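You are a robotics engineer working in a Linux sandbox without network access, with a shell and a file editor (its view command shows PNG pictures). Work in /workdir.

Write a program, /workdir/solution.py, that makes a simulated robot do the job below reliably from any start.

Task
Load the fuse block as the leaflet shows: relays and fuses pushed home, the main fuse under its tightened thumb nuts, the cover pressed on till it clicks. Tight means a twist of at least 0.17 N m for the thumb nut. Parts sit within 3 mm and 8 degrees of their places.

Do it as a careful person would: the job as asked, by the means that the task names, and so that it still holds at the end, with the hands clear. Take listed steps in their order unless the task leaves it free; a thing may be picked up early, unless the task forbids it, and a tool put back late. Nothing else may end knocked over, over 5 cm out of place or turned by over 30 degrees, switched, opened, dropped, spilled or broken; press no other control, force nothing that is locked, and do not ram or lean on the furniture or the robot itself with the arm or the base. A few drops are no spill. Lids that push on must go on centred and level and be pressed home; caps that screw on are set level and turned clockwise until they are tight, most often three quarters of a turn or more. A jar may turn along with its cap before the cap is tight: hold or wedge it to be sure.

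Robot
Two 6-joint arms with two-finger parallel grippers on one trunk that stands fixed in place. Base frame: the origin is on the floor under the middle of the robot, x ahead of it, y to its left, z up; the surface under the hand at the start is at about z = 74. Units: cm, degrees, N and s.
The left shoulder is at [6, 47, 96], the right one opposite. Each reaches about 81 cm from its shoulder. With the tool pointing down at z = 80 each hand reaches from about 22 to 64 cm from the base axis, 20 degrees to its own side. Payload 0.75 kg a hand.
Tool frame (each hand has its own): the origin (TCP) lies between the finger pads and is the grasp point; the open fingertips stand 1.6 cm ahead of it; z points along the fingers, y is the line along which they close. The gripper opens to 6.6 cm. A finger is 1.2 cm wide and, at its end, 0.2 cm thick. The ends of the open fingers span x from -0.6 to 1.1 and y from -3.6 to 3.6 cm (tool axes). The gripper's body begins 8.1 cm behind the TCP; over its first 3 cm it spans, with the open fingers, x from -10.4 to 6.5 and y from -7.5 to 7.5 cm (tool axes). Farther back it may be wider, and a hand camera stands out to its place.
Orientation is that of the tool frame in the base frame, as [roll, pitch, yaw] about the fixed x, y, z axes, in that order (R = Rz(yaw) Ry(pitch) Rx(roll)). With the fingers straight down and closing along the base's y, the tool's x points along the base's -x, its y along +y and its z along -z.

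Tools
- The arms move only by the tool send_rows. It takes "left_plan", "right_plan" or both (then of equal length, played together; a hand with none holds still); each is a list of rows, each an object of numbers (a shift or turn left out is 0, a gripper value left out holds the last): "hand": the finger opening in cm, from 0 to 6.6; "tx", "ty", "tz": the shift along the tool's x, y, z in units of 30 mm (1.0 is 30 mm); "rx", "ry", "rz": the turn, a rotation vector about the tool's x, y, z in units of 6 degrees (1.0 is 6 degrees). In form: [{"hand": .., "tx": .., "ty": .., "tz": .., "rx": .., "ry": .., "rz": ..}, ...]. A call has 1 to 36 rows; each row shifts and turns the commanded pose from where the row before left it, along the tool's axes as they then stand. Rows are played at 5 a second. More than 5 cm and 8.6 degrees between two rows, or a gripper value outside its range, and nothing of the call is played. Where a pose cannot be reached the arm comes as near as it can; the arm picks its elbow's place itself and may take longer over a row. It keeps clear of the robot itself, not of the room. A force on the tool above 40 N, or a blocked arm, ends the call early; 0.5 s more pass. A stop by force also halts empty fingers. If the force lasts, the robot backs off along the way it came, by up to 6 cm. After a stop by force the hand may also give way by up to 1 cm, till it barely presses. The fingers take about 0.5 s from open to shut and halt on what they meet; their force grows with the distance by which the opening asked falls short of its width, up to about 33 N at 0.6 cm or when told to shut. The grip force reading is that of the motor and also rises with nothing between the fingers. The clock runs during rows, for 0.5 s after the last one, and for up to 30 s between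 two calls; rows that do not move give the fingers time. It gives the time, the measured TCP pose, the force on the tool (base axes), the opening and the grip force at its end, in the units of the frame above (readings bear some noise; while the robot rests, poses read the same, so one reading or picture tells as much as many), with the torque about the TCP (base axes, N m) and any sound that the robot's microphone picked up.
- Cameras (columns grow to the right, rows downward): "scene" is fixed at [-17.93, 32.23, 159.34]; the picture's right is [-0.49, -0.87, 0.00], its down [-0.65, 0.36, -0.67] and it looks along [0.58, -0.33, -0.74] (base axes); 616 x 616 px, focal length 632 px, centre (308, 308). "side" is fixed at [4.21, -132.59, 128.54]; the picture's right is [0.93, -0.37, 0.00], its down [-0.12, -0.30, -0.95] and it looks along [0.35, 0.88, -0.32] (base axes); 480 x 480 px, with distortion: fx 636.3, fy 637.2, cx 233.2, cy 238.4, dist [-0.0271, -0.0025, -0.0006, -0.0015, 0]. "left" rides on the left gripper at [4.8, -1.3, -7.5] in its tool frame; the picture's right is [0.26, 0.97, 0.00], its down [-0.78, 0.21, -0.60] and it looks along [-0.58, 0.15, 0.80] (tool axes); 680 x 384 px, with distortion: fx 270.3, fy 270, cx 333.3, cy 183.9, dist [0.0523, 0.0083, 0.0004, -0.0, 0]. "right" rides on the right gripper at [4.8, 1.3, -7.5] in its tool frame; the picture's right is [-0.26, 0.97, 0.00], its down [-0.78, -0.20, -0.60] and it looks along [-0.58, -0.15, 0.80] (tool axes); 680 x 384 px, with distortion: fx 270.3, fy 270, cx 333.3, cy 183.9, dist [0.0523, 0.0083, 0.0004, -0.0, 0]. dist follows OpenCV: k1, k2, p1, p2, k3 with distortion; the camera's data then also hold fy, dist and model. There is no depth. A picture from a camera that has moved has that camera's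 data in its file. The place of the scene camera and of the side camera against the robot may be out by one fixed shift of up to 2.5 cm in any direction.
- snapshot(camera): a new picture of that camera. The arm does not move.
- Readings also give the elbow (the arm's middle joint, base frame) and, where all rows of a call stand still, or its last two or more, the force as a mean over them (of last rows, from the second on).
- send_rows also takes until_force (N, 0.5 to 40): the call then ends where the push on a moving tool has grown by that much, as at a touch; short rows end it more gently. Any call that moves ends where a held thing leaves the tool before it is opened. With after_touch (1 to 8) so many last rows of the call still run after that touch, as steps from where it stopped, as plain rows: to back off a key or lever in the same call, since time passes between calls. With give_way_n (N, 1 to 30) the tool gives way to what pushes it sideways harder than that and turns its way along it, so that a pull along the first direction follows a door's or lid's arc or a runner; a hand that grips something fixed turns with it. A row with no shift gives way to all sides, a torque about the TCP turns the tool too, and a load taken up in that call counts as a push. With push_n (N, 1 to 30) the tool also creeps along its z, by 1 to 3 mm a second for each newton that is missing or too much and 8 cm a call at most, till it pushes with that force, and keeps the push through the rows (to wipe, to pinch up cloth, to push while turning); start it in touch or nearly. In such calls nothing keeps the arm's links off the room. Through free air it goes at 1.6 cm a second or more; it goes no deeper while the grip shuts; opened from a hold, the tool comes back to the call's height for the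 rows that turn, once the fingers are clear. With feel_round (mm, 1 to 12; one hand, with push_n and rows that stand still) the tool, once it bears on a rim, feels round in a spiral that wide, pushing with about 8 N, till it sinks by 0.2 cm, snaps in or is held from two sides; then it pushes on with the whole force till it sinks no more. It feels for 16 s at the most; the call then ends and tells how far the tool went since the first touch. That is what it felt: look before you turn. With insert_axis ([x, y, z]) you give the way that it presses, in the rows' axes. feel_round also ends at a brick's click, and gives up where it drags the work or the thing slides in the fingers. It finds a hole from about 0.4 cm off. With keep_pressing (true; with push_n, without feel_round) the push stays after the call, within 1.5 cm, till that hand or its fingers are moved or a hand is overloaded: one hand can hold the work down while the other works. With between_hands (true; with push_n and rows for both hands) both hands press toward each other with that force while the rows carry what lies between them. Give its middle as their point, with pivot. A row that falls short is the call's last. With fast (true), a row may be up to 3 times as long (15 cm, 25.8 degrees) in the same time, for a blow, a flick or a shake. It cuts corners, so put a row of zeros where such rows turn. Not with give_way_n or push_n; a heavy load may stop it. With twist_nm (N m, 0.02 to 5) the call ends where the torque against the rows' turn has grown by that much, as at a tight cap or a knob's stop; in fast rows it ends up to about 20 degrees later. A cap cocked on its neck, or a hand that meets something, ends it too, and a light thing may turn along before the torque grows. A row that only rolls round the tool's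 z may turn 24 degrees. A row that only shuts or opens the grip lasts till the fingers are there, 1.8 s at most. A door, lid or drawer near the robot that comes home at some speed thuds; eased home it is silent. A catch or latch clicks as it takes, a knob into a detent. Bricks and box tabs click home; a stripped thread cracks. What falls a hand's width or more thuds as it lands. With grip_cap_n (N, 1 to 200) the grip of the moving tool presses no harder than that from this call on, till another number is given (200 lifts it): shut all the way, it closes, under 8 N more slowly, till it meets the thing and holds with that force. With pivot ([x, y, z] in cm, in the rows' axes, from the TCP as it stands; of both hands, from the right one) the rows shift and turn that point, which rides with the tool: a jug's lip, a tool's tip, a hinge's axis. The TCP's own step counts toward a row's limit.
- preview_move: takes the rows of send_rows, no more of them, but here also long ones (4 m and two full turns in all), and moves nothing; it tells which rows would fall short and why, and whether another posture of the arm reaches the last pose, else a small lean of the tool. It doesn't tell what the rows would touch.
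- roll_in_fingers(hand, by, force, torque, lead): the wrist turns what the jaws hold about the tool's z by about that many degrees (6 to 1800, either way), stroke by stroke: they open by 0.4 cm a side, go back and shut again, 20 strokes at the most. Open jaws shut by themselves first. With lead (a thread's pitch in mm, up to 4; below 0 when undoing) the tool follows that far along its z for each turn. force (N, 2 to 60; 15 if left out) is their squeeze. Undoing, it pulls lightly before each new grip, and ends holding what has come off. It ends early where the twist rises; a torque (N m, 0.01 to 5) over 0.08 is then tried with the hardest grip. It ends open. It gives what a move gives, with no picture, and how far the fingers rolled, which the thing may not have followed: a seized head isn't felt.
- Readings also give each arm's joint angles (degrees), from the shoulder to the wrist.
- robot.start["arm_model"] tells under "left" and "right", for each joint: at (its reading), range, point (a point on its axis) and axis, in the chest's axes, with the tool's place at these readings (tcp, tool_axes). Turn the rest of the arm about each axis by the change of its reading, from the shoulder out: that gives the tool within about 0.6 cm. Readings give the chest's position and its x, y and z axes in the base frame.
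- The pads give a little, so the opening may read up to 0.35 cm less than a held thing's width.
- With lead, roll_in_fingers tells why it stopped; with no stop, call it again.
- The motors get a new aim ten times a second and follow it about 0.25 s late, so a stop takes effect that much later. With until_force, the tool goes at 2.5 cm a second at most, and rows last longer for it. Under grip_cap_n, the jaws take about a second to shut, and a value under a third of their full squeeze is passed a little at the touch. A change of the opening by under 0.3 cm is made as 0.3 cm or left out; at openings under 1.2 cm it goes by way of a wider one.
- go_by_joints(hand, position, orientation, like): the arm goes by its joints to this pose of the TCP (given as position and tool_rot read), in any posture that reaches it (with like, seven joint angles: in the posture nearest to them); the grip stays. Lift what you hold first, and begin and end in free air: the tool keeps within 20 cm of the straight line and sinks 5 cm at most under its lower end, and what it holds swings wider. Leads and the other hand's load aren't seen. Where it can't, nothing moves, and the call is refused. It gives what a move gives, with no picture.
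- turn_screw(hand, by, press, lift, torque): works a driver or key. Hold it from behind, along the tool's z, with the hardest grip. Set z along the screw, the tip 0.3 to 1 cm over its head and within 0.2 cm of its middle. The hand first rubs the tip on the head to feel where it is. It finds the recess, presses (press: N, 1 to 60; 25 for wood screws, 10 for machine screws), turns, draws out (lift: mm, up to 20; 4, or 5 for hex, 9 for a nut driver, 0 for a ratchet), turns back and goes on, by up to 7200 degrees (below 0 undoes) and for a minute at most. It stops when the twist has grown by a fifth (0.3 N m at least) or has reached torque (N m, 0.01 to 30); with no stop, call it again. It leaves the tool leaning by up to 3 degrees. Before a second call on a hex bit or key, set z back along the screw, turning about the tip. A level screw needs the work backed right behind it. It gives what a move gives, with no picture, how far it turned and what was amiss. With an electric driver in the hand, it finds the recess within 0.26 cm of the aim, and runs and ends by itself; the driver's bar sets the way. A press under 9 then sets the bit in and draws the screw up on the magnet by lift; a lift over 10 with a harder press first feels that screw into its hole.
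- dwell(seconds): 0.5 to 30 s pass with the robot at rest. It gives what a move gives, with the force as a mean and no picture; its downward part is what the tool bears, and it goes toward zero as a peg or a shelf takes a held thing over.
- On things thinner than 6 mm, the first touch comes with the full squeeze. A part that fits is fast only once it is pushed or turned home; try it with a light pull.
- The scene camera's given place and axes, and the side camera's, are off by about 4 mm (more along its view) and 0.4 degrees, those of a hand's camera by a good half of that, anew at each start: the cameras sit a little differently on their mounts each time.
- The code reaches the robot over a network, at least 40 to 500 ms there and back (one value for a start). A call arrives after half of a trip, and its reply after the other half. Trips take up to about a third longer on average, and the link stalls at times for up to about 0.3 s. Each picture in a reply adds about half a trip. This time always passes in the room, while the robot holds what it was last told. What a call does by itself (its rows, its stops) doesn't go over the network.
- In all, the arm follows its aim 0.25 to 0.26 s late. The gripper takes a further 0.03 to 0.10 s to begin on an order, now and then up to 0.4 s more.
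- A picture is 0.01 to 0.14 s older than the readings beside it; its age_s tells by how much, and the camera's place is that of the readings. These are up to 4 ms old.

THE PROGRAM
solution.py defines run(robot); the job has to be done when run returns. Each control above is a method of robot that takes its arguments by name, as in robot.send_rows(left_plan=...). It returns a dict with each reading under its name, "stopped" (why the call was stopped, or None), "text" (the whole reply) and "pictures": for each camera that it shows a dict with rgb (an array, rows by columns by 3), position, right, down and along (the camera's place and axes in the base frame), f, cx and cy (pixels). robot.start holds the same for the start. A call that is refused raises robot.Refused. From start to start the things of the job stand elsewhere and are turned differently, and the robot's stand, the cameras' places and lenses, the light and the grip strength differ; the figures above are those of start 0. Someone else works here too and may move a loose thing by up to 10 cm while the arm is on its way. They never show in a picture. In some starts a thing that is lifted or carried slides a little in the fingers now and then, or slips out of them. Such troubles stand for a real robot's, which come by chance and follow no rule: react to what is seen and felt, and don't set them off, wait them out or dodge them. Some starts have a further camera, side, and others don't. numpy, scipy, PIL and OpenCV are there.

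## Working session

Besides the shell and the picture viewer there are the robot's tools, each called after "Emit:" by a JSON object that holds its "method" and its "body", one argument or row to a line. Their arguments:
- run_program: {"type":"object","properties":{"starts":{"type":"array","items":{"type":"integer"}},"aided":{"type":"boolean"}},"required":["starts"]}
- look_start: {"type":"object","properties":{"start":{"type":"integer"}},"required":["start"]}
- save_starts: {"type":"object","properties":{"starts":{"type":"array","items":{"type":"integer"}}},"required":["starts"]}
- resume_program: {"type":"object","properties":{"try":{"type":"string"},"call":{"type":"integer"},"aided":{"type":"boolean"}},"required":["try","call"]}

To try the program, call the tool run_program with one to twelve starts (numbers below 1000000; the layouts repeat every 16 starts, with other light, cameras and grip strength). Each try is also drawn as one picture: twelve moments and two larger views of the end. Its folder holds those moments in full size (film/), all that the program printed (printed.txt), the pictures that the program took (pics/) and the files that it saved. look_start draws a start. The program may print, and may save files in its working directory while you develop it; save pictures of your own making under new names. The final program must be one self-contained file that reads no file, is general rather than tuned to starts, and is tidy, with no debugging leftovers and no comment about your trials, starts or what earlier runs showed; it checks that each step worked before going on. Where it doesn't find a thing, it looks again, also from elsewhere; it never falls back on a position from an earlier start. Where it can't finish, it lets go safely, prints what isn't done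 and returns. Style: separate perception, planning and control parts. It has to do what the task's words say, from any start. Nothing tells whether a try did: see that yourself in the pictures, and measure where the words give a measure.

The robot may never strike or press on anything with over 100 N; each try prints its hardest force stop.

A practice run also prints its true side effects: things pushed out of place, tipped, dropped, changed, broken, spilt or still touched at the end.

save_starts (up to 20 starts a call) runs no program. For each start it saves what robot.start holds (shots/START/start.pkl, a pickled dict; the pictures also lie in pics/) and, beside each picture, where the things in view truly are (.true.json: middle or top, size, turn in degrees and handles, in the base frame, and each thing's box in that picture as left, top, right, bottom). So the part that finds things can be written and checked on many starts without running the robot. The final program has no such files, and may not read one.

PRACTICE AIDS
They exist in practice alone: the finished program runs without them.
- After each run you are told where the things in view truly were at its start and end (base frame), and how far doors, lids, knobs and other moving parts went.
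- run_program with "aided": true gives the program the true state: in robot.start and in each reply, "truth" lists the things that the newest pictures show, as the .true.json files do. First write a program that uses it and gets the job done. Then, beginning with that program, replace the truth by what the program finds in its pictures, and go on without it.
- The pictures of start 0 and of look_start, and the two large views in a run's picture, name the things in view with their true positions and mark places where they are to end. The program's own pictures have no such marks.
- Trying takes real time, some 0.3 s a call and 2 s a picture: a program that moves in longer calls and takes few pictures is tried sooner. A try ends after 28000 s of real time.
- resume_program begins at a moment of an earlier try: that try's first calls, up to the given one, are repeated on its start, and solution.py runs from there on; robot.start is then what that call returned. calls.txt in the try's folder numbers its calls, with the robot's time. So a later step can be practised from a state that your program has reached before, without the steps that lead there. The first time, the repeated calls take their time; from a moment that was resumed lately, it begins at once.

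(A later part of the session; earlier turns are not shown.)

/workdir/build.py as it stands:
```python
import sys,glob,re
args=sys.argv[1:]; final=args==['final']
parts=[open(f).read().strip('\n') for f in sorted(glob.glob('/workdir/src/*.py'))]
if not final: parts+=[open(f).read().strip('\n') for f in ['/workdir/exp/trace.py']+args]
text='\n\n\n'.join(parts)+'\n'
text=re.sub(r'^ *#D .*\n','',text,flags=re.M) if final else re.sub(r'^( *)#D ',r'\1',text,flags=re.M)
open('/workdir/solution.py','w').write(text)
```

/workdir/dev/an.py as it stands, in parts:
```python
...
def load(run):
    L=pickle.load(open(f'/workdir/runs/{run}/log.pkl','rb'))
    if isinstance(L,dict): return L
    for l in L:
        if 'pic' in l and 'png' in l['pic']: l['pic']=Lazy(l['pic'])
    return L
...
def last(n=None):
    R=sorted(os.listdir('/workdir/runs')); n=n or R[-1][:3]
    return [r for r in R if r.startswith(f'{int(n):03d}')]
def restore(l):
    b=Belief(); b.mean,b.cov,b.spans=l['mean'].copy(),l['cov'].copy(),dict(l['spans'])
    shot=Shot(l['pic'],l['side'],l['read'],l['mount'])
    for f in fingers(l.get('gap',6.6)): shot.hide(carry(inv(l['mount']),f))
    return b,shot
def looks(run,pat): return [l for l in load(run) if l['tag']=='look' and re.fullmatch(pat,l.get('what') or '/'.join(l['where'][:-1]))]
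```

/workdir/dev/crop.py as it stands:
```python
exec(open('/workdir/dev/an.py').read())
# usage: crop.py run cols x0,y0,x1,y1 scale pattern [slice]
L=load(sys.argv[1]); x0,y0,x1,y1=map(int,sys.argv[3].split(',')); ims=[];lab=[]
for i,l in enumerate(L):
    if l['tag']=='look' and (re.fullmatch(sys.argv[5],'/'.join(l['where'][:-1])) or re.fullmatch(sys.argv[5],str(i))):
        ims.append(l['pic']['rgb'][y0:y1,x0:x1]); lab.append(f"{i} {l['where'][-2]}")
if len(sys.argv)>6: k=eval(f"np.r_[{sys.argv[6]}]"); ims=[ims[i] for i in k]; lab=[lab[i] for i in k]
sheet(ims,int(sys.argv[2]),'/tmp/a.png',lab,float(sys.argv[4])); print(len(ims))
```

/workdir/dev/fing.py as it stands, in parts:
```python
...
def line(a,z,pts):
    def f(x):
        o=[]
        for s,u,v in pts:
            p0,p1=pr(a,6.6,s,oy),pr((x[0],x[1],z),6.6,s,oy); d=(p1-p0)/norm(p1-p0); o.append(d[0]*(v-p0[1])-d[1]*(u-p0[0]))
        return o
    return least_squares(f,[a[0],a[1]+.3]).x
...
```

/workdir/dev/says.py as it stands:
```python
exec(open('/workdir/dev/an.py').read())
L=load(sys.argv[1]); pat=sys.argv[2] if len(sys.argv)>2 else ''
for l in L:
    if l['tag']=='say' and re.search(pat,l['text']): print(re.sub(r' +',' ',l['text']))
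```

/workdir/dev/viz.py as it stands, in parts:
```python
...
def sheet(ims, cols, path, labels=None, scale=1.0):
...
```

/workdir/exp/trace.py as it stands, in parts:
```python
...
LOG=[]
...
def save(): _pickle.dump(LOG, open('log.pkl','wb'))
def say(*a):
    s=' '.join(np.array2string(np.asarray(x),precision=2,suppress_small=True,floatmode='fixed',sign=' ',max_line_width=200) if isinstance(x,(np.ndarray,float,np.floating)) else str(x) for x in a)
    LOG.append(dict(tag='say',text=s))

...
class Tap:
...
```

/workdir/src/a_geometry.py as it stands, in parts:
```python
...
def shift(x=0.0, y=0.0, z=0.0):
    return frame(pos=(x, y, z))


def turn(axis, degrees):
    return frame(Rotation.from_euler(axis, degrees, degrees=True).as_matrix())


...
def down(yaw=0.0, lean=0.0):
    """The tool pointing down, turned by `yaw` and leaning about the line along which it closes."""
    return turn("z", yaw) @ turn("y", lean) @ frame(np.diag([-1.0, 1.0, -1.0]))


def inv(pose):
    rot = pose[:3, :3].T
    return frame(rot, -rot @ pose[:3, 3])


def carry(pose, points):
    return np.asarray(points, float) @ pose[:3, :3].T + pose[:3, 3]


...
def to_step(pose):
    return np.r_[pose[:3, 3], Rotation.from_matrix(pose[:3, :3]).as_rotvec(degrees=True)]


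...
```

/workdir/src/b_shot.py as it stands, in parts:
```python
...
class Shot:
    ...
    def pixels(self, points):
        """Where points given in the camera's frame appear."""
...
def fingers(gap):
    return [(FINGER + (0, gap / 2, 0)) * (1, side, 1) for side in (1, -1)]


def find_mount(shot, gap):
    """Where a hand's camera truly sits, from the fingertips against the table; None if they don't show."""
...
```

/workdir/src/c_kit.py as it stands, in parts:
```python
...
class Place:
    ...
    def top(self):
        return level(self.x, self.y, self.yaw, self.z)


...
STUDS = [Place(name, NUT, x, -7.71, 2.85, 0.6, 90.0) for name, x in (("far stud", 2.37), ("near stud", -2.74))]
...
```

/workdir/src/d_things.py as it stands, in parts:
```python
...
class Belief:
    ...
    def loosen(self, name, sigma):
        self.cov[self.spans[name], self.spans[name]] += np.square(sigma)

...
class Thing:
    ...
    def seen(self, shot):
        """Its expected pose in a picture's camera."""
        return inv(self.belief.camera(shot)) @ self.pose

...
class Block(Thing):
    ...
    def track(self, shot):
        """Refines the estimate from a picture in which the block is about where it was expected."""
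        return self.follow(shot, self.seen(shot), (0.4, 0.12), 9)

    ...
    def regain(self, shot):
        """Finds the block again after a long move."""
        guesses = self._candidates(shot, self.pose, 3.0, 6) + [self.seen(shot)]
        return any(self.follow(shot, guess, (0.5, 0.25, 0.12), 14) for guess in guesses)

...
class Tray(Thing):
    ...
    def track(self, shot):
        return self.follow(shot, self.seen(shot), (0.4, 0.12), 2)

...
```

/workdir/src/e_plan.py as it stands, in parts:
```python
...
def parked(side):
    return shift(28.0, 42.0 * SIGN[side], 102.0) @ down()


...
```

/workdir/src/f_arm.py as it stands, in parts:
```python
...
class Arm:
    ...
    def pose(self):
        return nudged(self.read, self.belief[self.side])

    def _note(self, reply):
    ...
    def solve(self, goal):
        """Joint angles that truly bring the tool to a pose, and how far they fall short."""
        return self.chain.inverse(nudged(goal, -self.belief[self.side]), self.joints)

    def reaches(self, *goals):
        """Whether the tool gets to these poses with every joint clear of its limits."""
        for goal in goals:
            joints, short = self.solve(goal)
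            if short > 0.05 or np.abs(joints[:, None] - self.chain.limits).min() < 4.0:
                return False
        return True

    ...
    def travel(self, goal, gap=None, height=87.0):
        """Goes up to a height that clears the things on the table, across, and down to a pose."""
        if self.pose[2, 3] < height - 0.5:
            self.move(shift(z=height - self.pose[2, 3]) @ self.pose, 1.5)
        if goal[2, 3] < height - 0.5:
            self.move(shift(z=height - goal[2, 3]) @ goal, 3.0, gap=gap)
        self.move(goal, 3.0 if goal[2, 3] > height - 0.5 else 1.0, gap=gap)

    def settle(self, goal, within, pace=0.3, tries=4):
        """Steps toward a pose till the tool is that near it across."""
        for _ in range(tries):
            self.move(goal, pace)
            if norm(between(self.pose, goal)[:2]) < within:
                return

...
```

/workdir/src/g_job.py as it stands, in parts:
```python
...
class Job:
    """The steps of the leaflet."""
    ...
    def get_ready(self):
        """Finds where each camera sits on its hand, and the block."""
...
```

View /workdir/start0/pics/000_scene.png

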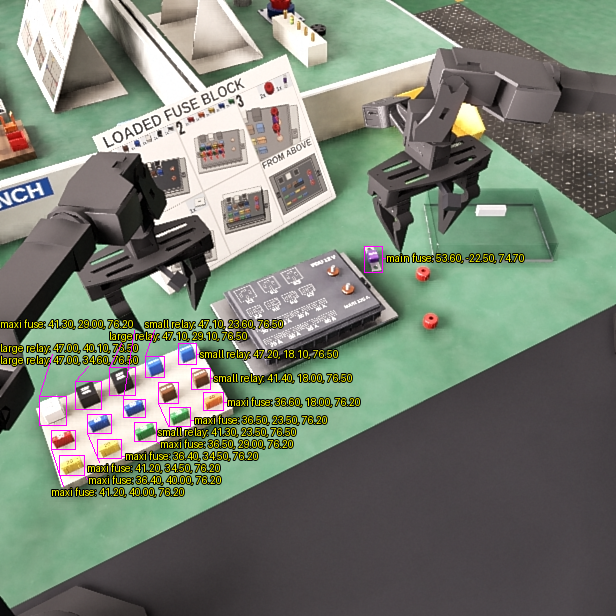

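```bash
cd /workdir && python3 dev/says.py 022_start0 && python3 dev/crop.py 022_start0 4 190,40,510,330 1.1 '.*' "2:14"
```

```text
REVIVED 253 387.70 387.70
0 z 0.18 nut in tool [ 0.27 0.14 1.03] M [0.08, 0.02, 0.05, 0.05, 0.02, 0.09, 0.04, 0.03] lag [-0.00 0.20 0.20 -0.00 -0.00 0.10 -0.10 -0.10] gap 2.36 2.36
CHECKPOINT s0 270 410.50
1 z 0.14 nut in tool [ 0.15 0.13 0.91] M [0.02, 0.1, 0.06, -0.01, 0.09, -0.01, 0.01, -0.01] lag [ 0.00 0.30 0.20 0.10 0.00 0.20 0.30 0.10] gap 2.36 2.36
CHECKPOINT s1 283 427.80
2 z 0.10 nut in tool [ 0.21 0.09 0.96] M [0.02, 0.0, 0.09, 0.08, 0.1, 0.1, 0.02, 0.06] lag [-0.00 0.10 -0.00 0.10 -0.10 0.20 -0.20 -0.20] gap 2.36 2.33
CHECKPOINT s2 298 447.20
3 z 0.06 nut in tool [ 0.28 0.11 0.91] M [0.08, 0.09, 0.02, 0.04, 0.04, 0.09, 0.06, 0.04] lag [ 0.40 0.40 0.40 0.10 0.30 0.30 0.40 -0.00] gap 2.36 2.33
CHECKPOINT s3 311 464.60
4 z 0.00 nut in tool [ 0.21 0.15 1.18] M [0.02, 0.06, 0.09, 0.04, 0.06, -0.02, 0.08, 0.03] lag [ 0.10 0.10 0.30 0.10 -0.10 0.10 0.00 -0.20] gap 2.33 2.33
CHECKPOINT s4 324 481.90
5 z -0.03 nut in tool [ 0.22 0.13 0.93] M [0.1, 0.09, 0.06, 0.1, 0.06, 0.13, 0.0, 0.08] lag [ 0.50 0.30 0.40 0.60 0.20 0.30 0.10 0.40] gap 2.33 2.33
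CHECKPOINT s5 339 501.60
6 z -0.09 nut in tool [ 0.20 0.17 0.90] M [0.12, 0.21, 0.29, 0.49, 0.23, 0.04, 0.01, -0.03] lag [ 0.60 1.00 1.60 3.20 1.60 0.40 0.40 13.50] gap 2.33 0.00
CHECKPOINT s6 355 522.50
7 z -0.09 nut in tool [-1.28 -2.22 0.89] M [0.01, 0.01, 0.02, 0.04, 0.06, 0.02, 0.03, 0.03] lag [ 1.00 1.00 1.00 0.90 0.80 1.10 0.90 0.70] gap 0.00 0.00
CHECKPOINT s7 371 548.00
8 z -0.10 nut in tool [-1.24 -2.07 0.77] M [0.01, 0.0, 0.08, 0.01, -0.04, 0.05, 0.07, -0.02] lag [ 0.70 0.80 1.00 0.60 0.80 1.00 0.90 0.60] gap 0.00 0.00
CHECKPOINT s8 387 574.40
9 z -0.10 nut in tool [-1.17 -2.02 0.94] M [0.04, 0.04, 0.08, 0.02, 0.06, 0.03, 0.03, -0.02] lag [ 0.80 0.50 0.50 0.70 0.60 0.70 0.80 0.50] gap 0.00 0.00
CHECKPOINT s9 403 600.60
10 z -0.10 nut in tool [-1.00 -1.94 1.03] M [0.07, 0.06, -0.04, -0.02, -0.03, 0.0, 0.0, -0.02] lag [ 0.70 0.90 0.30 0.50 0.50 0.80 0.70 0.50] gap 0.00 0.00
CHECKPOINT s10 419 626.80
11 z -0.09 nut in tool [-1.13 -2.03 0.98] M [0.07, -0.01, 0.04, 0.06, 0.06, -0.01, -0.02, -0.03] lag [ 0.80 0.70 0.70 0.90 0.30 0.50 0.50 0.60] gap 0.00 0.00
CHECKPOINT s11 435 653.30
z -0.09
12
```

View /tmp/a.png

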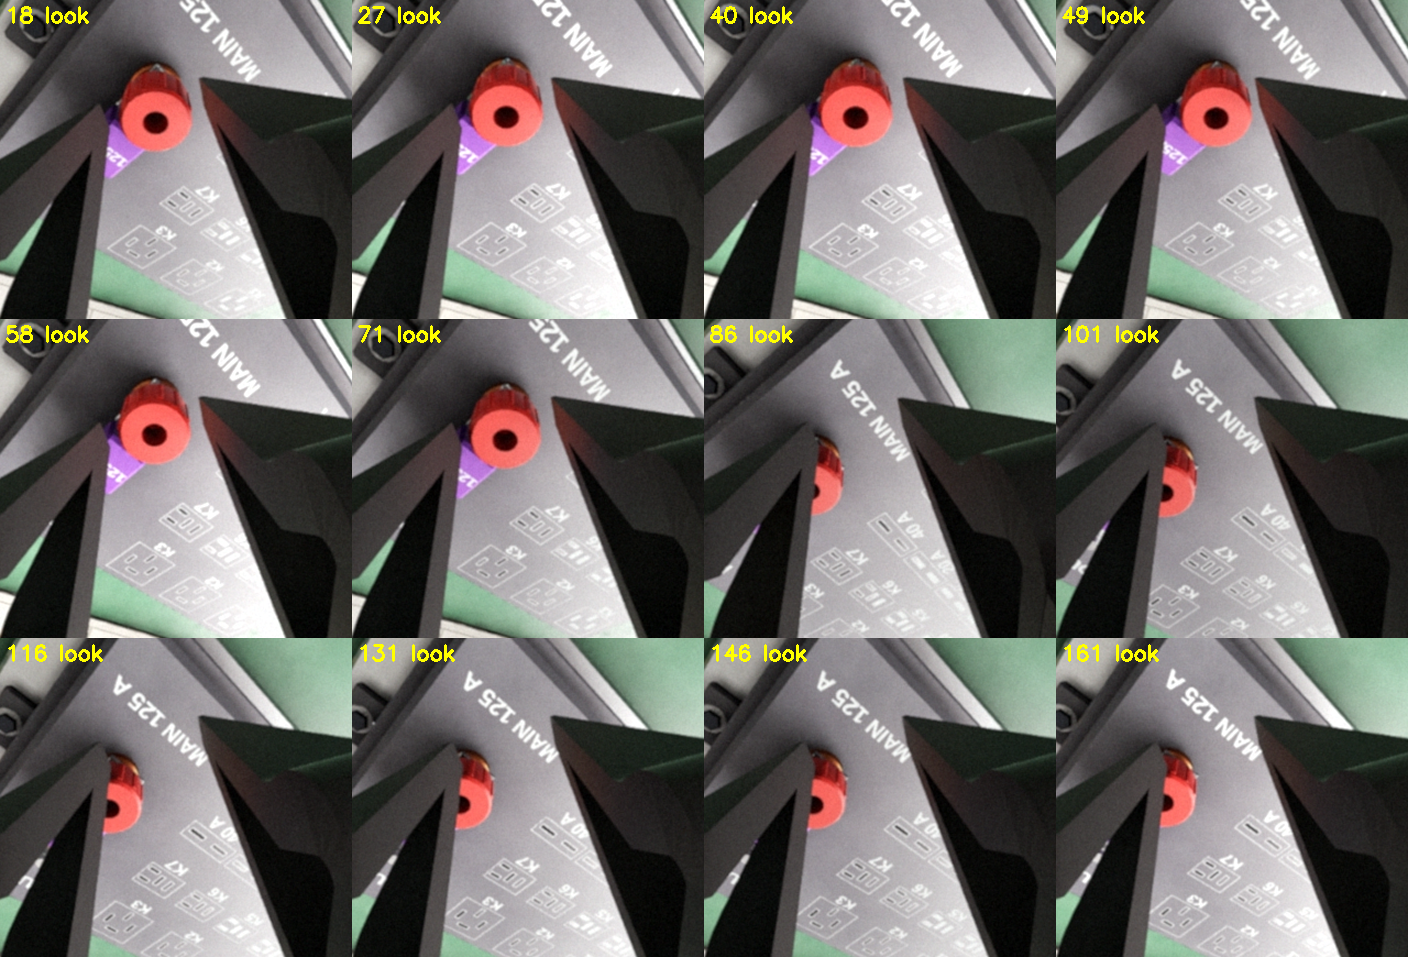

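View /workdir/runs/022_start0/film.png

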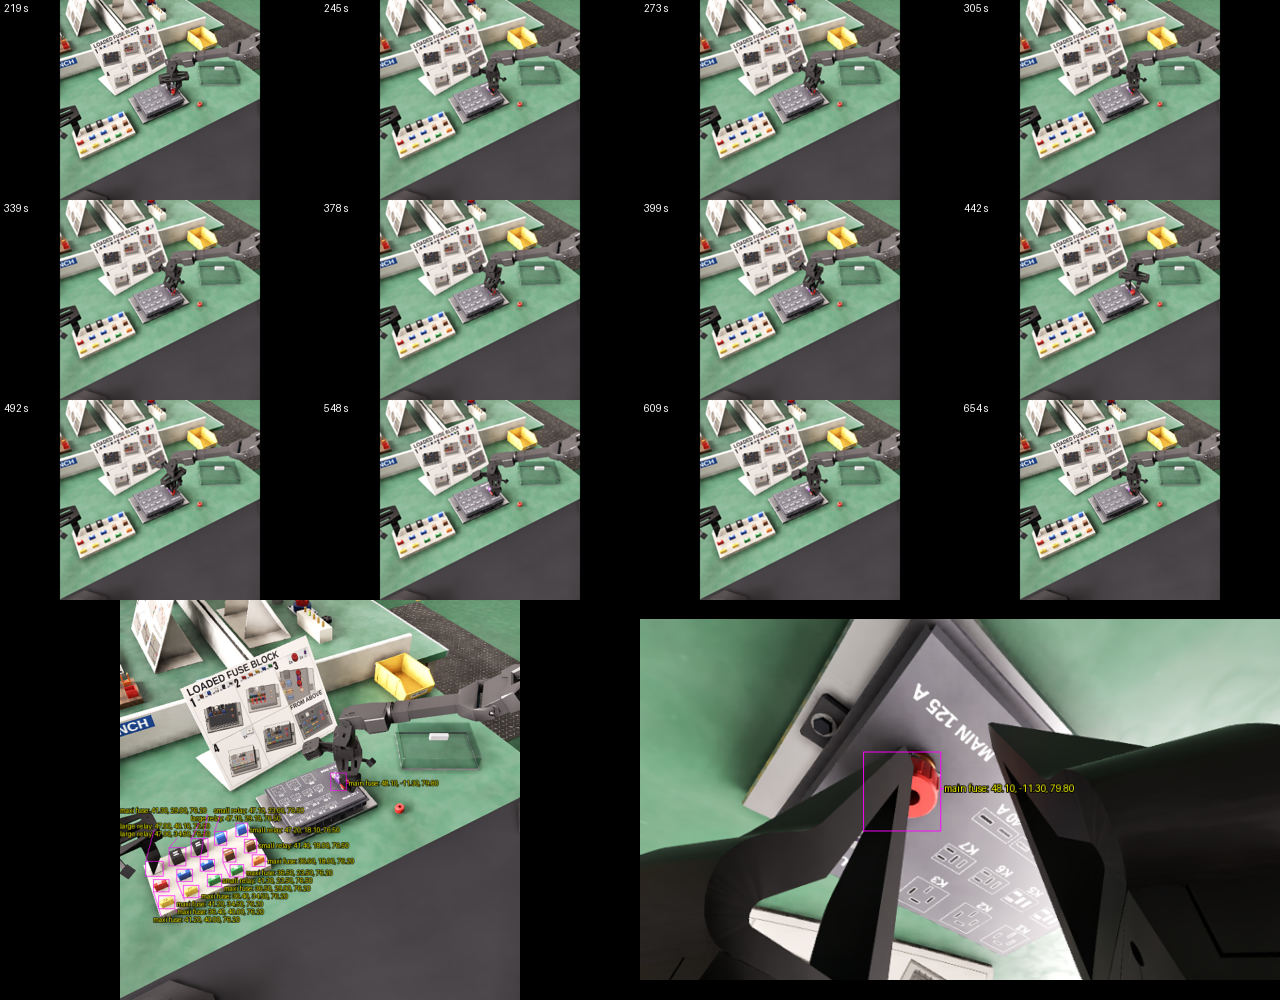

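```bash
cd /workdir && ls runs/022_start0/film; cat runs/022_start0/printed.txt | tail -20; sed -n '335,360p' runs/022_start0/calls.txt | cut -c1-260; python3 dev/says.py 018_start0
```

```text
00_219s.png
01_245s.png
02_273s.png
03_305s.png
04_339s.png
05_378s.png
06_399s.png
07_442s.png
08_492s.png
09_548s.png
10_609s.png
11_654s.png
335 495.2 s send_rows
336 496.4 s send_rows
337 497.6 s send_rows
338 499.4 s send_rows
339 501.6 s send_rows
340 501.9 s snapshot
341 503.3 s send_rows
342 504.6 s send_rows
343 505.8 s send_rows
344 507.0 s send_rows
345 508.8 s send_rows
346 510.0 s send_rows
347 511.2 s send_rows
348 512.4 s send_rows
349 513.7 s send_rows
350 514.9 s send_rows
351 516.0 s send_rows
352 517.3 s send_rows
353 518.5 s send_rows
354 520.4 s send_rows
355 522.5 s send_rows
356 522.9 s snapshot
357 525.4 s send_rows
358 527.9 s send_rows
359 529.9 s send_rows
360 532.6 s send_rows
mount right [ 4.88 1.49 -7.69] 32 8
mount left [ 4.93 -1.01 -7.65] 32 8
found block [47.47 -3.98 -3.06] from [ 46.00 3.00 92.00]
lost main fuse
found main fuse [ 53.04 -22.04 69.62] from [ 44.00 -32.00 96.00]
take main fuse gap 1.80 off [ 0.12 -0.00 -0.07 0.06 -0.05 0.13] lean 0.00
 enter 1 1 [-0.07 -0.15 3.11 -0.63 0.06 -0.01] F 3.50 
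 enter 1 1 [-0.02 -0.02 1.88 0.14 0.04 0.05] F 4.00 
 enter 1 1 [ 0.00 -0.04 1.41 0.06 0.16 -0.01] F -6.20 
 enter 1 1 [-0.09 0.02 0.21 0.08 0.38 -0.64] F 3.50 
 go 1 1 [-0.01 -0.06 -0.15 0.14 0.32 -0.51] F 5.50 
 inspect MAIN None
CHECKPOINT fuse 50 84.30
found thumb nut [ 43.40 -27.40 -0.00] from [ 44.00 -32.00 96.00]
take thumb nut gap 2.33 off [ 0.05 0.05 0.15 0.77 0.46 -0.93] lean 0.00
 go 1 1 [-0.18 0.13 2.65 0.61 0.44 -0.16] F 3.50 
90 60 [ 44.73 -19.63 85.69] [ 0.01 0.87 -0.50] False
90 55 [ 44.73 -19.20 86.35] [ 0.01 0.82 -0.57] False
70 55 [ 42.22 -18.73 86.35] [ 0.29 0.77 -0.57] False
70 50 [ 42.38 -18.29 86.98] [ 0.27 0.72 -0.64] False
60 45 [ 41.57 -17.31 87.55] [ 0.36 0.61 -0.71] False
CHECKPOINT nut 73 120.80
```

```bash
cd /workdir && cat > exp/a1.py <<'EOF'
def go(robot):
    j=Job(robot); nominal=j.right.arm.mount.copy(); j.get_ready()
    j.left.arm.travel(parked('left')); arm=j.right.arm
    def roll(by,still=1,**o):
        n=int(np.ceil(abs(by)/23.9)); rows=[dict(rz=by/n/6) for _ in range(n)]+[{}]*still
        arm._note(robot.send_rows(right_plan=rows,**o)); arm.aim=arm.aim@turn('z',by)
    def look():
        j.belief.loosen('right',[.3,.3,.2,.5,.5,.5]); shot=arm.look(); ok=j.block.regain(shot); j.block.track(shot)
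        return ok, arm.mount@j.block.seen(shot), arm.read
    say('nominal',nominal[:3,3],'found',arm.mount[:3,3])
    for stud in STUDS:
        g=lambda: j.block.pose@stud.top@shift(z=2.5)@turn('z',60)@down(-90)
        say(stud.name,[arm.reaches(g()@turn('z',a)) for a in (-60,0,60,120,180)])
        arm.travel(g(),gap=3.3); look(); arm.settle(g(),0.1)
        P=[look()]
        for by in (60,60,-120):
            roll(by); P.append(look())
        for a,b in ((0,2),(2,3),(0,1),(1,2)):
            M=P[a][1]@inv(P[b][1]); R=inv(P[a][2])@P[b][2]
            t=carry(M,(0,0,1.))-carry(R,(0,0,1.))
            c=np.linalg.solve(np.eye(2)-M[:2,:2],t[:2])
            say(a,b,P[a][0],P[b][0],'axis',c,'dz',t[2],'rot',to_step(M@inv(R))[3:],'read',R[:3,3])
        say('joints',arm.joints, 'err', j.belief['right'])
def run(robot):
    try: go(Tap(robot))
    finally:
        save()
        for l in LOG:
            if l['tag']=='say' and 'found b' not in l['text'] and 'mount' not in l['text']: print(l['text'])
EOF
python3 build.py exp/a1.py
```

```text
(no output)
```

Emit:
{"method": "run_program", "body": {
  "starts": [0,1,2,3],
  "aided": true
}}

```text
start 0: the program ran to its end; ended at 59 s after 36 calls; force stops 0; side effects: none; picture: runs/023_start0/film.png
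truly, at the start (base frame, cm): main fuse middle [53.6, -22.5, 74.7], turned -109.0 degrees; large relay middle [47.0, 34.6, 76.5], turned 91.0 degrees; large relay middle [47.0, 40.1, 76.5], turned 91.0 degrees; large relay middle [47.1, 29.1, 76.5], turned 91.0 degrees; small relay middle [47.1, 23.6, 76.5], turned 91.0 degrees; small relay middle [41.4, 18.0, 76.5], turned 91.0 degrees; small relay middle [41.3, 23.5, 76.5], turned 91.0 degrees; small relay middle [47.2, 18.1, 76.5], turned 91.0 degrees; maxi fuse middle [36.5, 29.0, 76.2], turned 91.0 degrees; maxi fuse middle [41.2, 34.5, 76.2], turned 91.0 degrees; maxi fuse middle [36.4, 40.0, 76.2], turned 91.0 degrees; maxi fuse middle [36.6, 18.0, 76.2], turned 91.0 degrees; maxi fuse middle [36.4, 34.5, 76.2], turned 91.0 degrees; maxi fuse middle [41.2, 40.0, 76.2], turned 91.0 degrees; maxi fuse middle [36.5, 23.5, 76.2], turned 91.0 degrees; maxi fuse middle [41.3, 29.0, 76.2], turned 91.0 degrees
truly, at the end (base frame, cm): main fuse middle [53.6, -22.5, 74.7], turned -109.0 degrees; large relay middle [47.0, 34.6, 76.5], turned 91.0 degrees; large relay middle [47.0, 40.1, 76.5], turned 91.0 degrees; large relay middle [47.1, 29.1, 76.5], turned 91.0 degrees; small relay middle [47.1, 23.6, 76.5], turned 91.0 degrees; small relay middle [41.4, 18.0, 76.5], turned 91.0 degrees; small relay middle [41.3, 23.5, 76.5], turned 91.0 degrees; small relay middle [47.2, 18.1, 76.5], turned 91.0 degrees; maxi fuse middle [36.5, 29.0, 76.2], turned 91.0 degrees; maxi fuse middle [41.2, 34.5, 76.2], turned 91.0 degrees; maxi fuse middle [36.4, 40.0, 76.2], turned 91.0 degrees; maxi fuse middle [36.6, 18.0, 76.2], turned 91.0 degrees; maxi fuse middle [36.4, 34.5, 76.2], turned 91.0 degrees; maxi fuse middle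 [41.2, 40.0, 76.2], turned 91.0 degrees; maxi fuse middle [36.5, 23.5, 76.2], turned 91.0 degrees; maxi fuse middle [41.3, 29.0, 76.2], turned 91.0 degrees
nominal [ 4.63  1.29 -7.51] found [ 4.88  1.49 -7.69]
far stud [True, True, True, True, True]
0 2 True False axis [ 0.14 -0.02] dz -0.06 rot [-0.13  0.76 -0.05] read [ 0.03  0.10  0.10]
2 3 False True axis [ 0.14 -0.03] dz  0.06 rot [-0.68  0.33  0.04] read [-0.00 -0.04 -0.13]
0 1 True True axis [ 0.23  0.08] dz -0.06 rot [-0.13  0.76 -0.05] read [ 0.08  0.11 -0.00]
1 2 True False axis [ 0.00 -0.00] dz  0.00 rot [ 0.00  0.00  0.00] read [-0.04  0.04  0.10]
joints [ 39.06  49.36  54.26   0.17  76.16 -17.62] err [-0.45  0.17 -0.12  2.52 -1.31 -0.39]
near stud [True, True, True, True, True]
0 2 True False axis [ 0.25  0.10] dz  0.01 rot [-0.13  0.17  0.12] read [ 0.07  0.03 -0.01]
2 3 False True axis [ 0.25  0.09] dz -0.00 rot [-0.24  0.10 -0.06] read [ 0.01  0.09 -0.02]
0 1 True True axis [ 0.25  0.11] dz -0.00 rot [ 0.04  0.18  0.12] read [ 0.02  0.02  0.01]
1 2 True False axis [ 0.24  0.10] dz  0.02 rot [-0.11  0.14  0.00] read [ 0.03 -0.03 -0.02]
joints [ 42.08  42.87  66.23  -1.01  72.86 -15.16] err [-0.43  0.40 -0.15  2.48 -0.97  0.22]

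start 1: the program ran to its end; ended at 51 s after 33 calls; force stops 0; side effects: none; picture: runs/023_start1/film.png
truly, at the start (base frame, cm): main fuse middle [51.8, -22.1, 74.7], turned -61.0 degrees; large relay middle [53.3, 36.2, 76.5], turned 83.0 degrees; large relay middle [54.0, 41.7, 76.5], turned 83.0 degrees; large relay middle [52.6, 30.8, 76.5], turned 83.0 degrees; small relay middle [51.9, 25.3, 76.5], turned 83.0 degrees; small relay middle [45.5, 20.6, 76.5], turned 83.0 degrees; small relay middle [46.2, 26.0, 76.5], turned 83.0 degrees; small relay middle [51.3, 19.9, 76.5], turned 83.0 degrees; maxi fuse middle [42.1, 32.1, 76.2], turned 83.0 degrees; maxi fuse middle [47.6, 37.0, 76.2], turned 83.0 degrees; maxi fuse middle [43.5, 43.0, 76.2], turned 83.0 degrees; maxi fuse middle [40.7, 21.2, 76.2], turned 83.0 degrees; maxi fuse middle [42.8, 37.6, 76.2], turned 83.0 degrees; maxi fuse middle [48.2, 42.4, 76.2], turned 83.0 degrees; maxi fuse middle [41.4, 26.6, 76.2], turned 83.0 degrees; maxi fuse middle [46.9, 31.5, 76.2], turned 83.0 degrees
truly, at the end (base frame, cm): main fuse middle [51.8, -22.1, 74.7], turned -61.0 degrees; large relay middle [53.3, 36.2, 76.5], turned 83.0 degrees; large relay middle [54.0, 41.7, 76.5], turned 83.0 degrees; large relay middle [52.6, 30.8, 76.5], turned 83.0 degrees; small relay middle [51.9, 25.3, 76.5], turned 83.0 degrees; small relay middle [45.5, 20.6, 76.5], turned 83.0 degrees; small relay middle [46.2, 26.0, 76.5], turned 83.0 degrees; small relay middle [51.3, 19.9, 76.5], turned 83.0 degrees; maxi fuse middle [42.1, 32.1, 76.2], turned 83.0 degrees; maxi fuse middle [47.6, 37.0, 76.2], turned 83.0 degrees; maxi fuse middle [43.5, 43.0, 76.2], turned 83.0 degrees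; maxi fuse middle [40.7, 21.2, 76.2], turned 83.0 degrees; maxi fuse middle [42.8, 37.6, 76.2], turned 83.0 degrees; maxi fuse middle [48.2, 42.4, 76.2], turned 83.0 degrees; maxi fuse middle [41.4, 26.6, 76.2], turned 83.0 degrees; maxi fuse middle [46.9, 31.5, 76.2], turned 83.0 degrees
nominal [ 4.83  1.11 -7.51] found [ 5.04  1.44 -7.62]
far stud [True, True, True, True, True]
0 2 True False axis [ 0.14 -0.02] dz  0.03 rot [-0.31 -0.35 -0.06] read [-0.08 -0.07  0.05]
2 3 False True axis [ 0.13 -0.02] dz -0.01 rot [ 0.11 -0.34 -0.03] read [-0.01 -0.09 -0.06]
0 1 True True axis [ 0.12 -0.02] dz -0.02 rot [-0.17 -0.02  0.13] read [ 0.02 -0.03  0.03]
1 2 True False axis [ 0.15 -0.04] dz  0.05 rot [-0.36 -0.05 -0.19] read [-0.08  0.07  0.02]
joints [ 38.53  51.87  50.07   0.70  77.95 -22.24] err [-0.10 -0.22 -0.08 -0.83  0.26 -1.97]
near stud [True, True, True, True, True]
0 2 True False axis [ 0.12  0.00] dz  0.01 rot [ 0.11 -0.62  0.19] read [ 0.04  0.03 -0.10]
2 3 False True axis [ 0.13  0.01] dz -0.02 rot [ 0.66 -0.26 -0.18] read [ 0.00 -0.02 -0.12]
0 1 True True axis [ 0.11  0.01] dz  0.02 rot [ 0.05 -0.35  0.11] read [ 0.04  0.01 -0.05]
1 2 True False axis [ 0.12 -0.01] dz -0.01 rot [-0.21 -0.18  0.08] read [ 0.02  0.01 -0.05]
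joints [ 42.03  41.12  69.63   0.76  68.05 -18.78] err [-0.01 -0.11 -0.02 -1.13  0.57 -1.35]

start 2: the program ran to its end; ended at 51 s after 34 calls; force stops 0; side effects: none; picture: runs/023_start2/film.png
truly, at the start (base frame, cm): main fuse middle [54.9, -21.7, 74.7], turned -110.0 degrees; large relay middle [50.9, 38.3, 76.5], turned 122.0 degrees; large relay middle [47.9, 43.0, 76.5], turned 122.0 degrees; large relay middle [53.8, 33.7, 76.5], turned 122.0 degrees; small relay middle [56.7, 29.0, 76.5], turned 122.0 degrees; small relay middle [54.7, 21.3, 76.5], turned 122.0 degrees; small relay middle [51.8, 25.9, 76.5], turned 122.0 degrees; small relay middle [59.7, 24.4, 76.5], turned 122.0 degrees; maxi fuse middle [44.8, 28.0, 76.2], turned 122.0 degrees; maxi fuse middle [45.9, 35.2, 76.2], turned 122.0 degrees; maxi fuse middle [39.0, 37.3, 76.2], turned 122.0 degrees; maxi fuse middle [50.7, 18.7, 76.2], turned 122.0 degrees; maxi fuse middle [41.9, 32.7, 76.2], turned 122.0 degrees; maxi fuse middle [43.0, 39.9, 76.2], turned 122.0 degrees; maxi fuse middle [47.8, 23.4, 76.2], turned 122.0 degrees; maxi fuse middle [48.9, 30.6, 76.2], turned 122.0 degrees
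truly, at the end (base frame, cm): main fuse middle [54.9, -21.7, 74.7], turned -110.0 degrees; large relay middle [50.9, 38.3, 76.5], turned 122.0 degrees; large relay middle [47.9, 43.0, 76.5], turned 122.0 degrees; large relay middle [53.8, 33.7, 76.5], turned 122.0 degrees; small relay middle [56.7, 29.0, 76.5], turned 122.0 degrees; small relay middle [54.7, 21.3, 76.5], turned 122.0 degrees; small relay middle [51.8, 25.9, 76.5], turned 122.0 degrees; small relay middle [59.7, 24.4, 76.5], turned 122.0 degrees; maxi fuse middle [44.8, 28.0, 76.2], turned 122.0 degrees; maxi fuse middle [45.9, 35.2, 76.2], turned 122.0 degrees; maxi fuse middle [39.0, 37.3, 76.2], turned 122.0 degrees; maxi fuse middle [50.7, 18.7, 76.2], turned 122.0 degrees; maxi fuse middle [41.9, 32.7, 76.2], turned 122.0 degrees; maxi fuse middle [43.0, 39.9, 76.2], turned 122.0 degrees; maxi fuse middle [47.8, 23.4, 76.2], turned 122.0 degrees; maxi fuse middle [48.9, 30.6, 76.2], turned 122.0 degrees
nominal [ 4.77  1.16 -7.48] found [ 5.03  1.38 -7.60]
far stud [True, True, True, True, True]
0 2 False False axis [ 0.00 -0.00] dz -0.00 rot [ 0.00  0.00  0.00] read [-0.11  0.03 -0.29]
2 3 False True axis [-0.20  0.17] dz  0.31 rot [-0.30 -4.21  2.68] read [ 0.00 -0.04 -0.07]
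0 1 False False axis [ 0.00  0.00] dz -0.00 rot [-0.00  0.00  0.00] read [-0.05  0.04 -0.22]
1 2 False False axis [-0.00 -0.00] dz -0.00 rot [ 0.00 -0.00  0.00] read [-0.04  0.04 -0.07]
joints [ 38.37  51.18  50.63   0.12  78.18 -20.98] err [ 0.28 -0.19 -0.31 -3.49 -2.37 -2.07]
near stud [True, True, True, True, True]
0 2 True False axis [ 0.16 -0.02] dz  0.03 rot [-0.16  0.21  0.09] read [-0.03  0.09  0.01]
2 3 False True axis [ 0.13  0.00] dz -0.01 rot [-0.19 -0.10 -0.15] read [-0.00  0.00  0.02]
0 1 True True axis [ 0.17 -0.01] dz  0.03 rot [ 0.03  0.07  0.15] read [-0.07  0.05 -0.00]
1 2 True False axis [ 0.15 -0.02] dz -0.00 rot [ 0.02  0.23 -0.05] read [ 0.05 -0.01  0.01]
joints [ 40.81  41.36  69.37   4.30  68.62 -22.12] err [ 0.25 -0.24 -0.35 -3.81 -1.89 -1.43]

start 3: the program ran to its end; ended at 52 s after 34 calls; force stops 0; side effects: none; picture: runs/023_start3/film.png
truly, at the start (base frame, cm): main fuse middle [42.7, -24.7, 74.7], turned -105.0 degrees; large relay middle [39.8, 31.1, 76.5], turned 92.0 degrees; large relay middle [39.6, 36.6, 76.5], turned 92.0 degrees; large relay middle [39.9, 25.6, 76.5], turned 92.0 degrees; small relay middle [40.1, 20.1, 76.5], turned 92.0 degrees; small relay middle [34.4, 14.5, 76.5], turned 92.0 degrees; small relay middle [34.3, 20.0, 76.5], turned 92.0 degrees; small relay middle [40.2, 14.6, 76.5], turned 92.0 degrees; maxi fuse middle [29.3, 25.3, 76.2], turned 92.0 degrees; maxi fuse middle [34.0, 31.0, 76.2], turned 92.0 degrees; maxi fuse middle [29.0, 36.3, 76.2], turned 92.0 degrees; maxi fuse middle [29.6, 14.4, 76.2], turned 92.0 degrees; maxi fuse middle [29.2, 30.8, 76.2], turned 92.0 degrees; maxi fuse middle [33.8, 36.5, 76.2], turned 92.0 degrees; maxi fuse middle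 [29.5, 19.8, 76.2], turned 92.0 degrees; maxi fuse middle [34.1, 25.5, 76.2], turned 92.0 degrees
truly, at the end (base frame, cm): main fuse middle [42.7, -24.7, 74.7], turned -105.0 degrees; large relay middle [39.8, 31.1, 76.5], turned 92.0 degrees; large relay middle [39.6, 36.6, 76.5], turned 92.0 degrees; large relay middle [39.9, 25.6, 76.5], turned 92.0 degrees; small relay middle [40.1, 20.1, 76.5], turned 92.0 degrees; small relay middle [34.4, 14.5, 76.5], turned 92.0 degrees; small relay middle [34.3, 20.0, 76.5], turned 92.0 degrees; small relay middle [40.2, 14.6, 76.5], turned 92.0 degrees; maxi fuse middle [29.3, 25.3, 76.2], turned 92.0 degrees; maxi fuse middle [34.0, 31.0, 76.2], turned 92.0 degrees; maxi fuse middle [29.0, 36.3, 76.2], turned 92.0 degrees; maxi fuse middle [29.6, 14.4, 76.2], turned 92.0 degrees; maxi fuse middle [29.2, 30.8, 76.2], turned 92.0 degrees; maxi fuse middle [33.8, 36.5, 76.2], turned 92.0 degrees; maxi fuse middle [29.5, 19.8, 76.2], turned 92.0 degrees; maxi fuse middle [34.1, 25.5, 76.2], turned 92.0 degrees
nominal [ 4.66  1.36 -7.51] found [ 4.99  1.61 -7.94]
far stud [True, True, True, True, True]
0 2 True False axis [ 0.14 -0.02] dz -0.00 rot [-0.25  0.16 -0.06] read [-0.03  0.07 -0.13]
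2 3 False True axis [ 0.13 -0.00] dz  0.04 rot [-0.33 -0.00 -0.06] read [ 0.07  0.06 -0.26]
0 1 True True axis [ 0.13 -0.03] dz -0.02 rot [-0.11  0.20 -0.08] read [-0.05  0.06 -0.09]
1 2 True False axis [ 0.15 -0.02] dz  0.02 rot [-0.10  0.10  0.03] read [ 0.02 -0.02 -0.04]
joints [ 37.81  52.99  47.19   1.58  81.39 -20.08] err [ 0.09  0.20 -0.09  0.34 -2.09  2.94]
near stud [True, True, True, True, True]
0 2 True False axis [ 0.14 -0.02] dz  0.06 rot [ 0.02 -0.13  0.17] read [ 0.01  0.04 -0.11]
2 3 False True axis [ 0.13 -0.01] dz -0.06 rot [ 0.21  0.01 -0.21] read [-0.06 -0.04  0.00]
0 1 True True axis [ 0.15 -0.00] dz  0.03 rot [ 0.09 -0.05  0.15] read [ 0.00  0.02 -0.04]
1 2 True False axis [ 0.12 -0.02] dz  0.03 rot [-0.11  0.01  0.01] read [ 0.02 -0.00 -0.07]
joints [ 41.37  42.51  67.23   0.78  71.67 -16.52] err [ 0.08  0.15 -0.01  0.16 -1.53  3.19]
```

```bash
cd /workdir && cat > /tmp/m.py <<'EOF'
exec(open('/workdir/dev/an.py').read())
ims=[]
for r in last(23):
    l=looks(r,'go/get_ready')[0]; b,shot=restore(l)
    m=find_mount(shot,l['gap']); print(r,l['gap'],m[:3,3])
    k=3; im=cv2.resize(shot.rgb[60:260,130:600].astype(np.uint8),None,fx=k,fy=k,interpolation=cv2.INTER_CUBIC)
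    for f in fingers(l['gap']):
        px=(shot.pixels(carry(inv(m),f))-(130,60)+0.5)*k-0.5
        for a,c in ((3,0),(1,2),(2,5)):
            for t in np.linspace(0,1,8): cv2.circle(im,tuple(np.round(px[a]+(px[c]-px[a])*t).astype(int).tolist()),1,(255,0,255),-1)
    ims.append(im)
sheet(ims[:2],1,'/tmp/a.png',None,1.0)
EOF
python3 /tmp/m.py
```

```text
023_start0 6.6 [ 4.88  1.49 -7.69]
023_start1 6.59 [ 5.04  1.44 -7.62]
023_start2 6.6 [ 5.03  1.38 -7.60]
023_start3 6.59 [ 4.99  1.61 -7.94]
```

View /tmp/a.png

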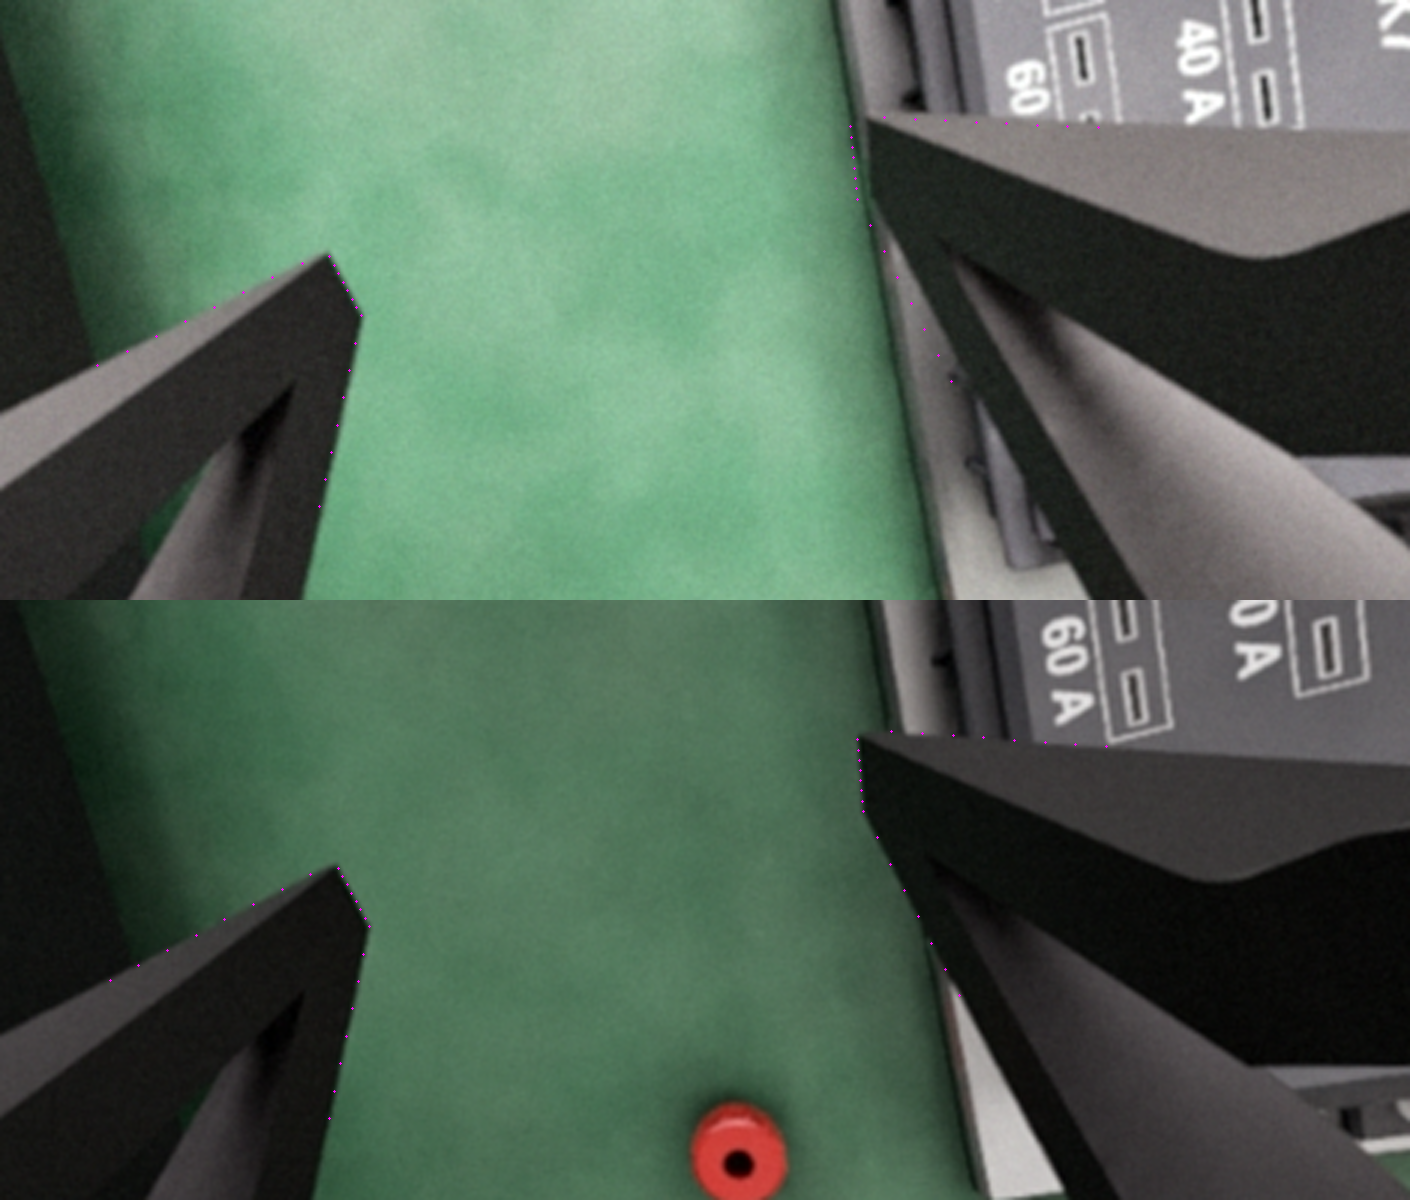

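```bash
cd /workdir && ls shots | tr '\n' ' '; cat > /tmp/m.py <<'EOF'
exec(open('/workdir/dev/an.py').read())
ims=[]
for s in range(16):
    st=pickle.load(open(f'/workdir/shots/{s}/start.pkl','rb'))
    if s==0: print(st['arm_model']['right']['range'])
    p=st['pictures']['scene']; 
    # view of the table from above, z=74
    X,Y=np.meshgrid(np.arange(72,18,-0.2),np.arange(60,-66,-0.2),indexing='ij')
    P=np.stack([X,Y,np.full_like(X,74.)],-1)-p['position']
    u=P@p['right']/(P@p['along'])*p['f']+p['cx']; v=P@p['down']/(P@p['along'])*p['f']+p['cy']
    im=cv2.remap(np.array(p['rgb']),u.astype(np.float32),v.astype(np.float32),cv2.INTER_LINEAR)
    for x in (30,40,50,60): cv2.line(im,(0,int((72-x)/0.2)),(8,int((72-x)/0.2)),(255,255,0),1)
    for y in range(-60,60,10): cv2.line(im,(int((60-y)/0.2),262),(int((60-y)/0.2),270),(255,255,0),1+(y==0))
    ims.append(im)
sheet(ims,3,'/tmp/a.png',[str(s) for s in range(16)],0.85)
EOF
python3 /tmp/m.py
```

```text
0 1 10 11 12 13 14 15 2 3 4 5 6 7 8 9 [[-175.0, 175.0], [-104.0, 70.0], [0.0, 0.0], [2.0, 178.0], [-175.0, 175.0], [-105.0, 126.0], [-175.0, 175.0]]
```

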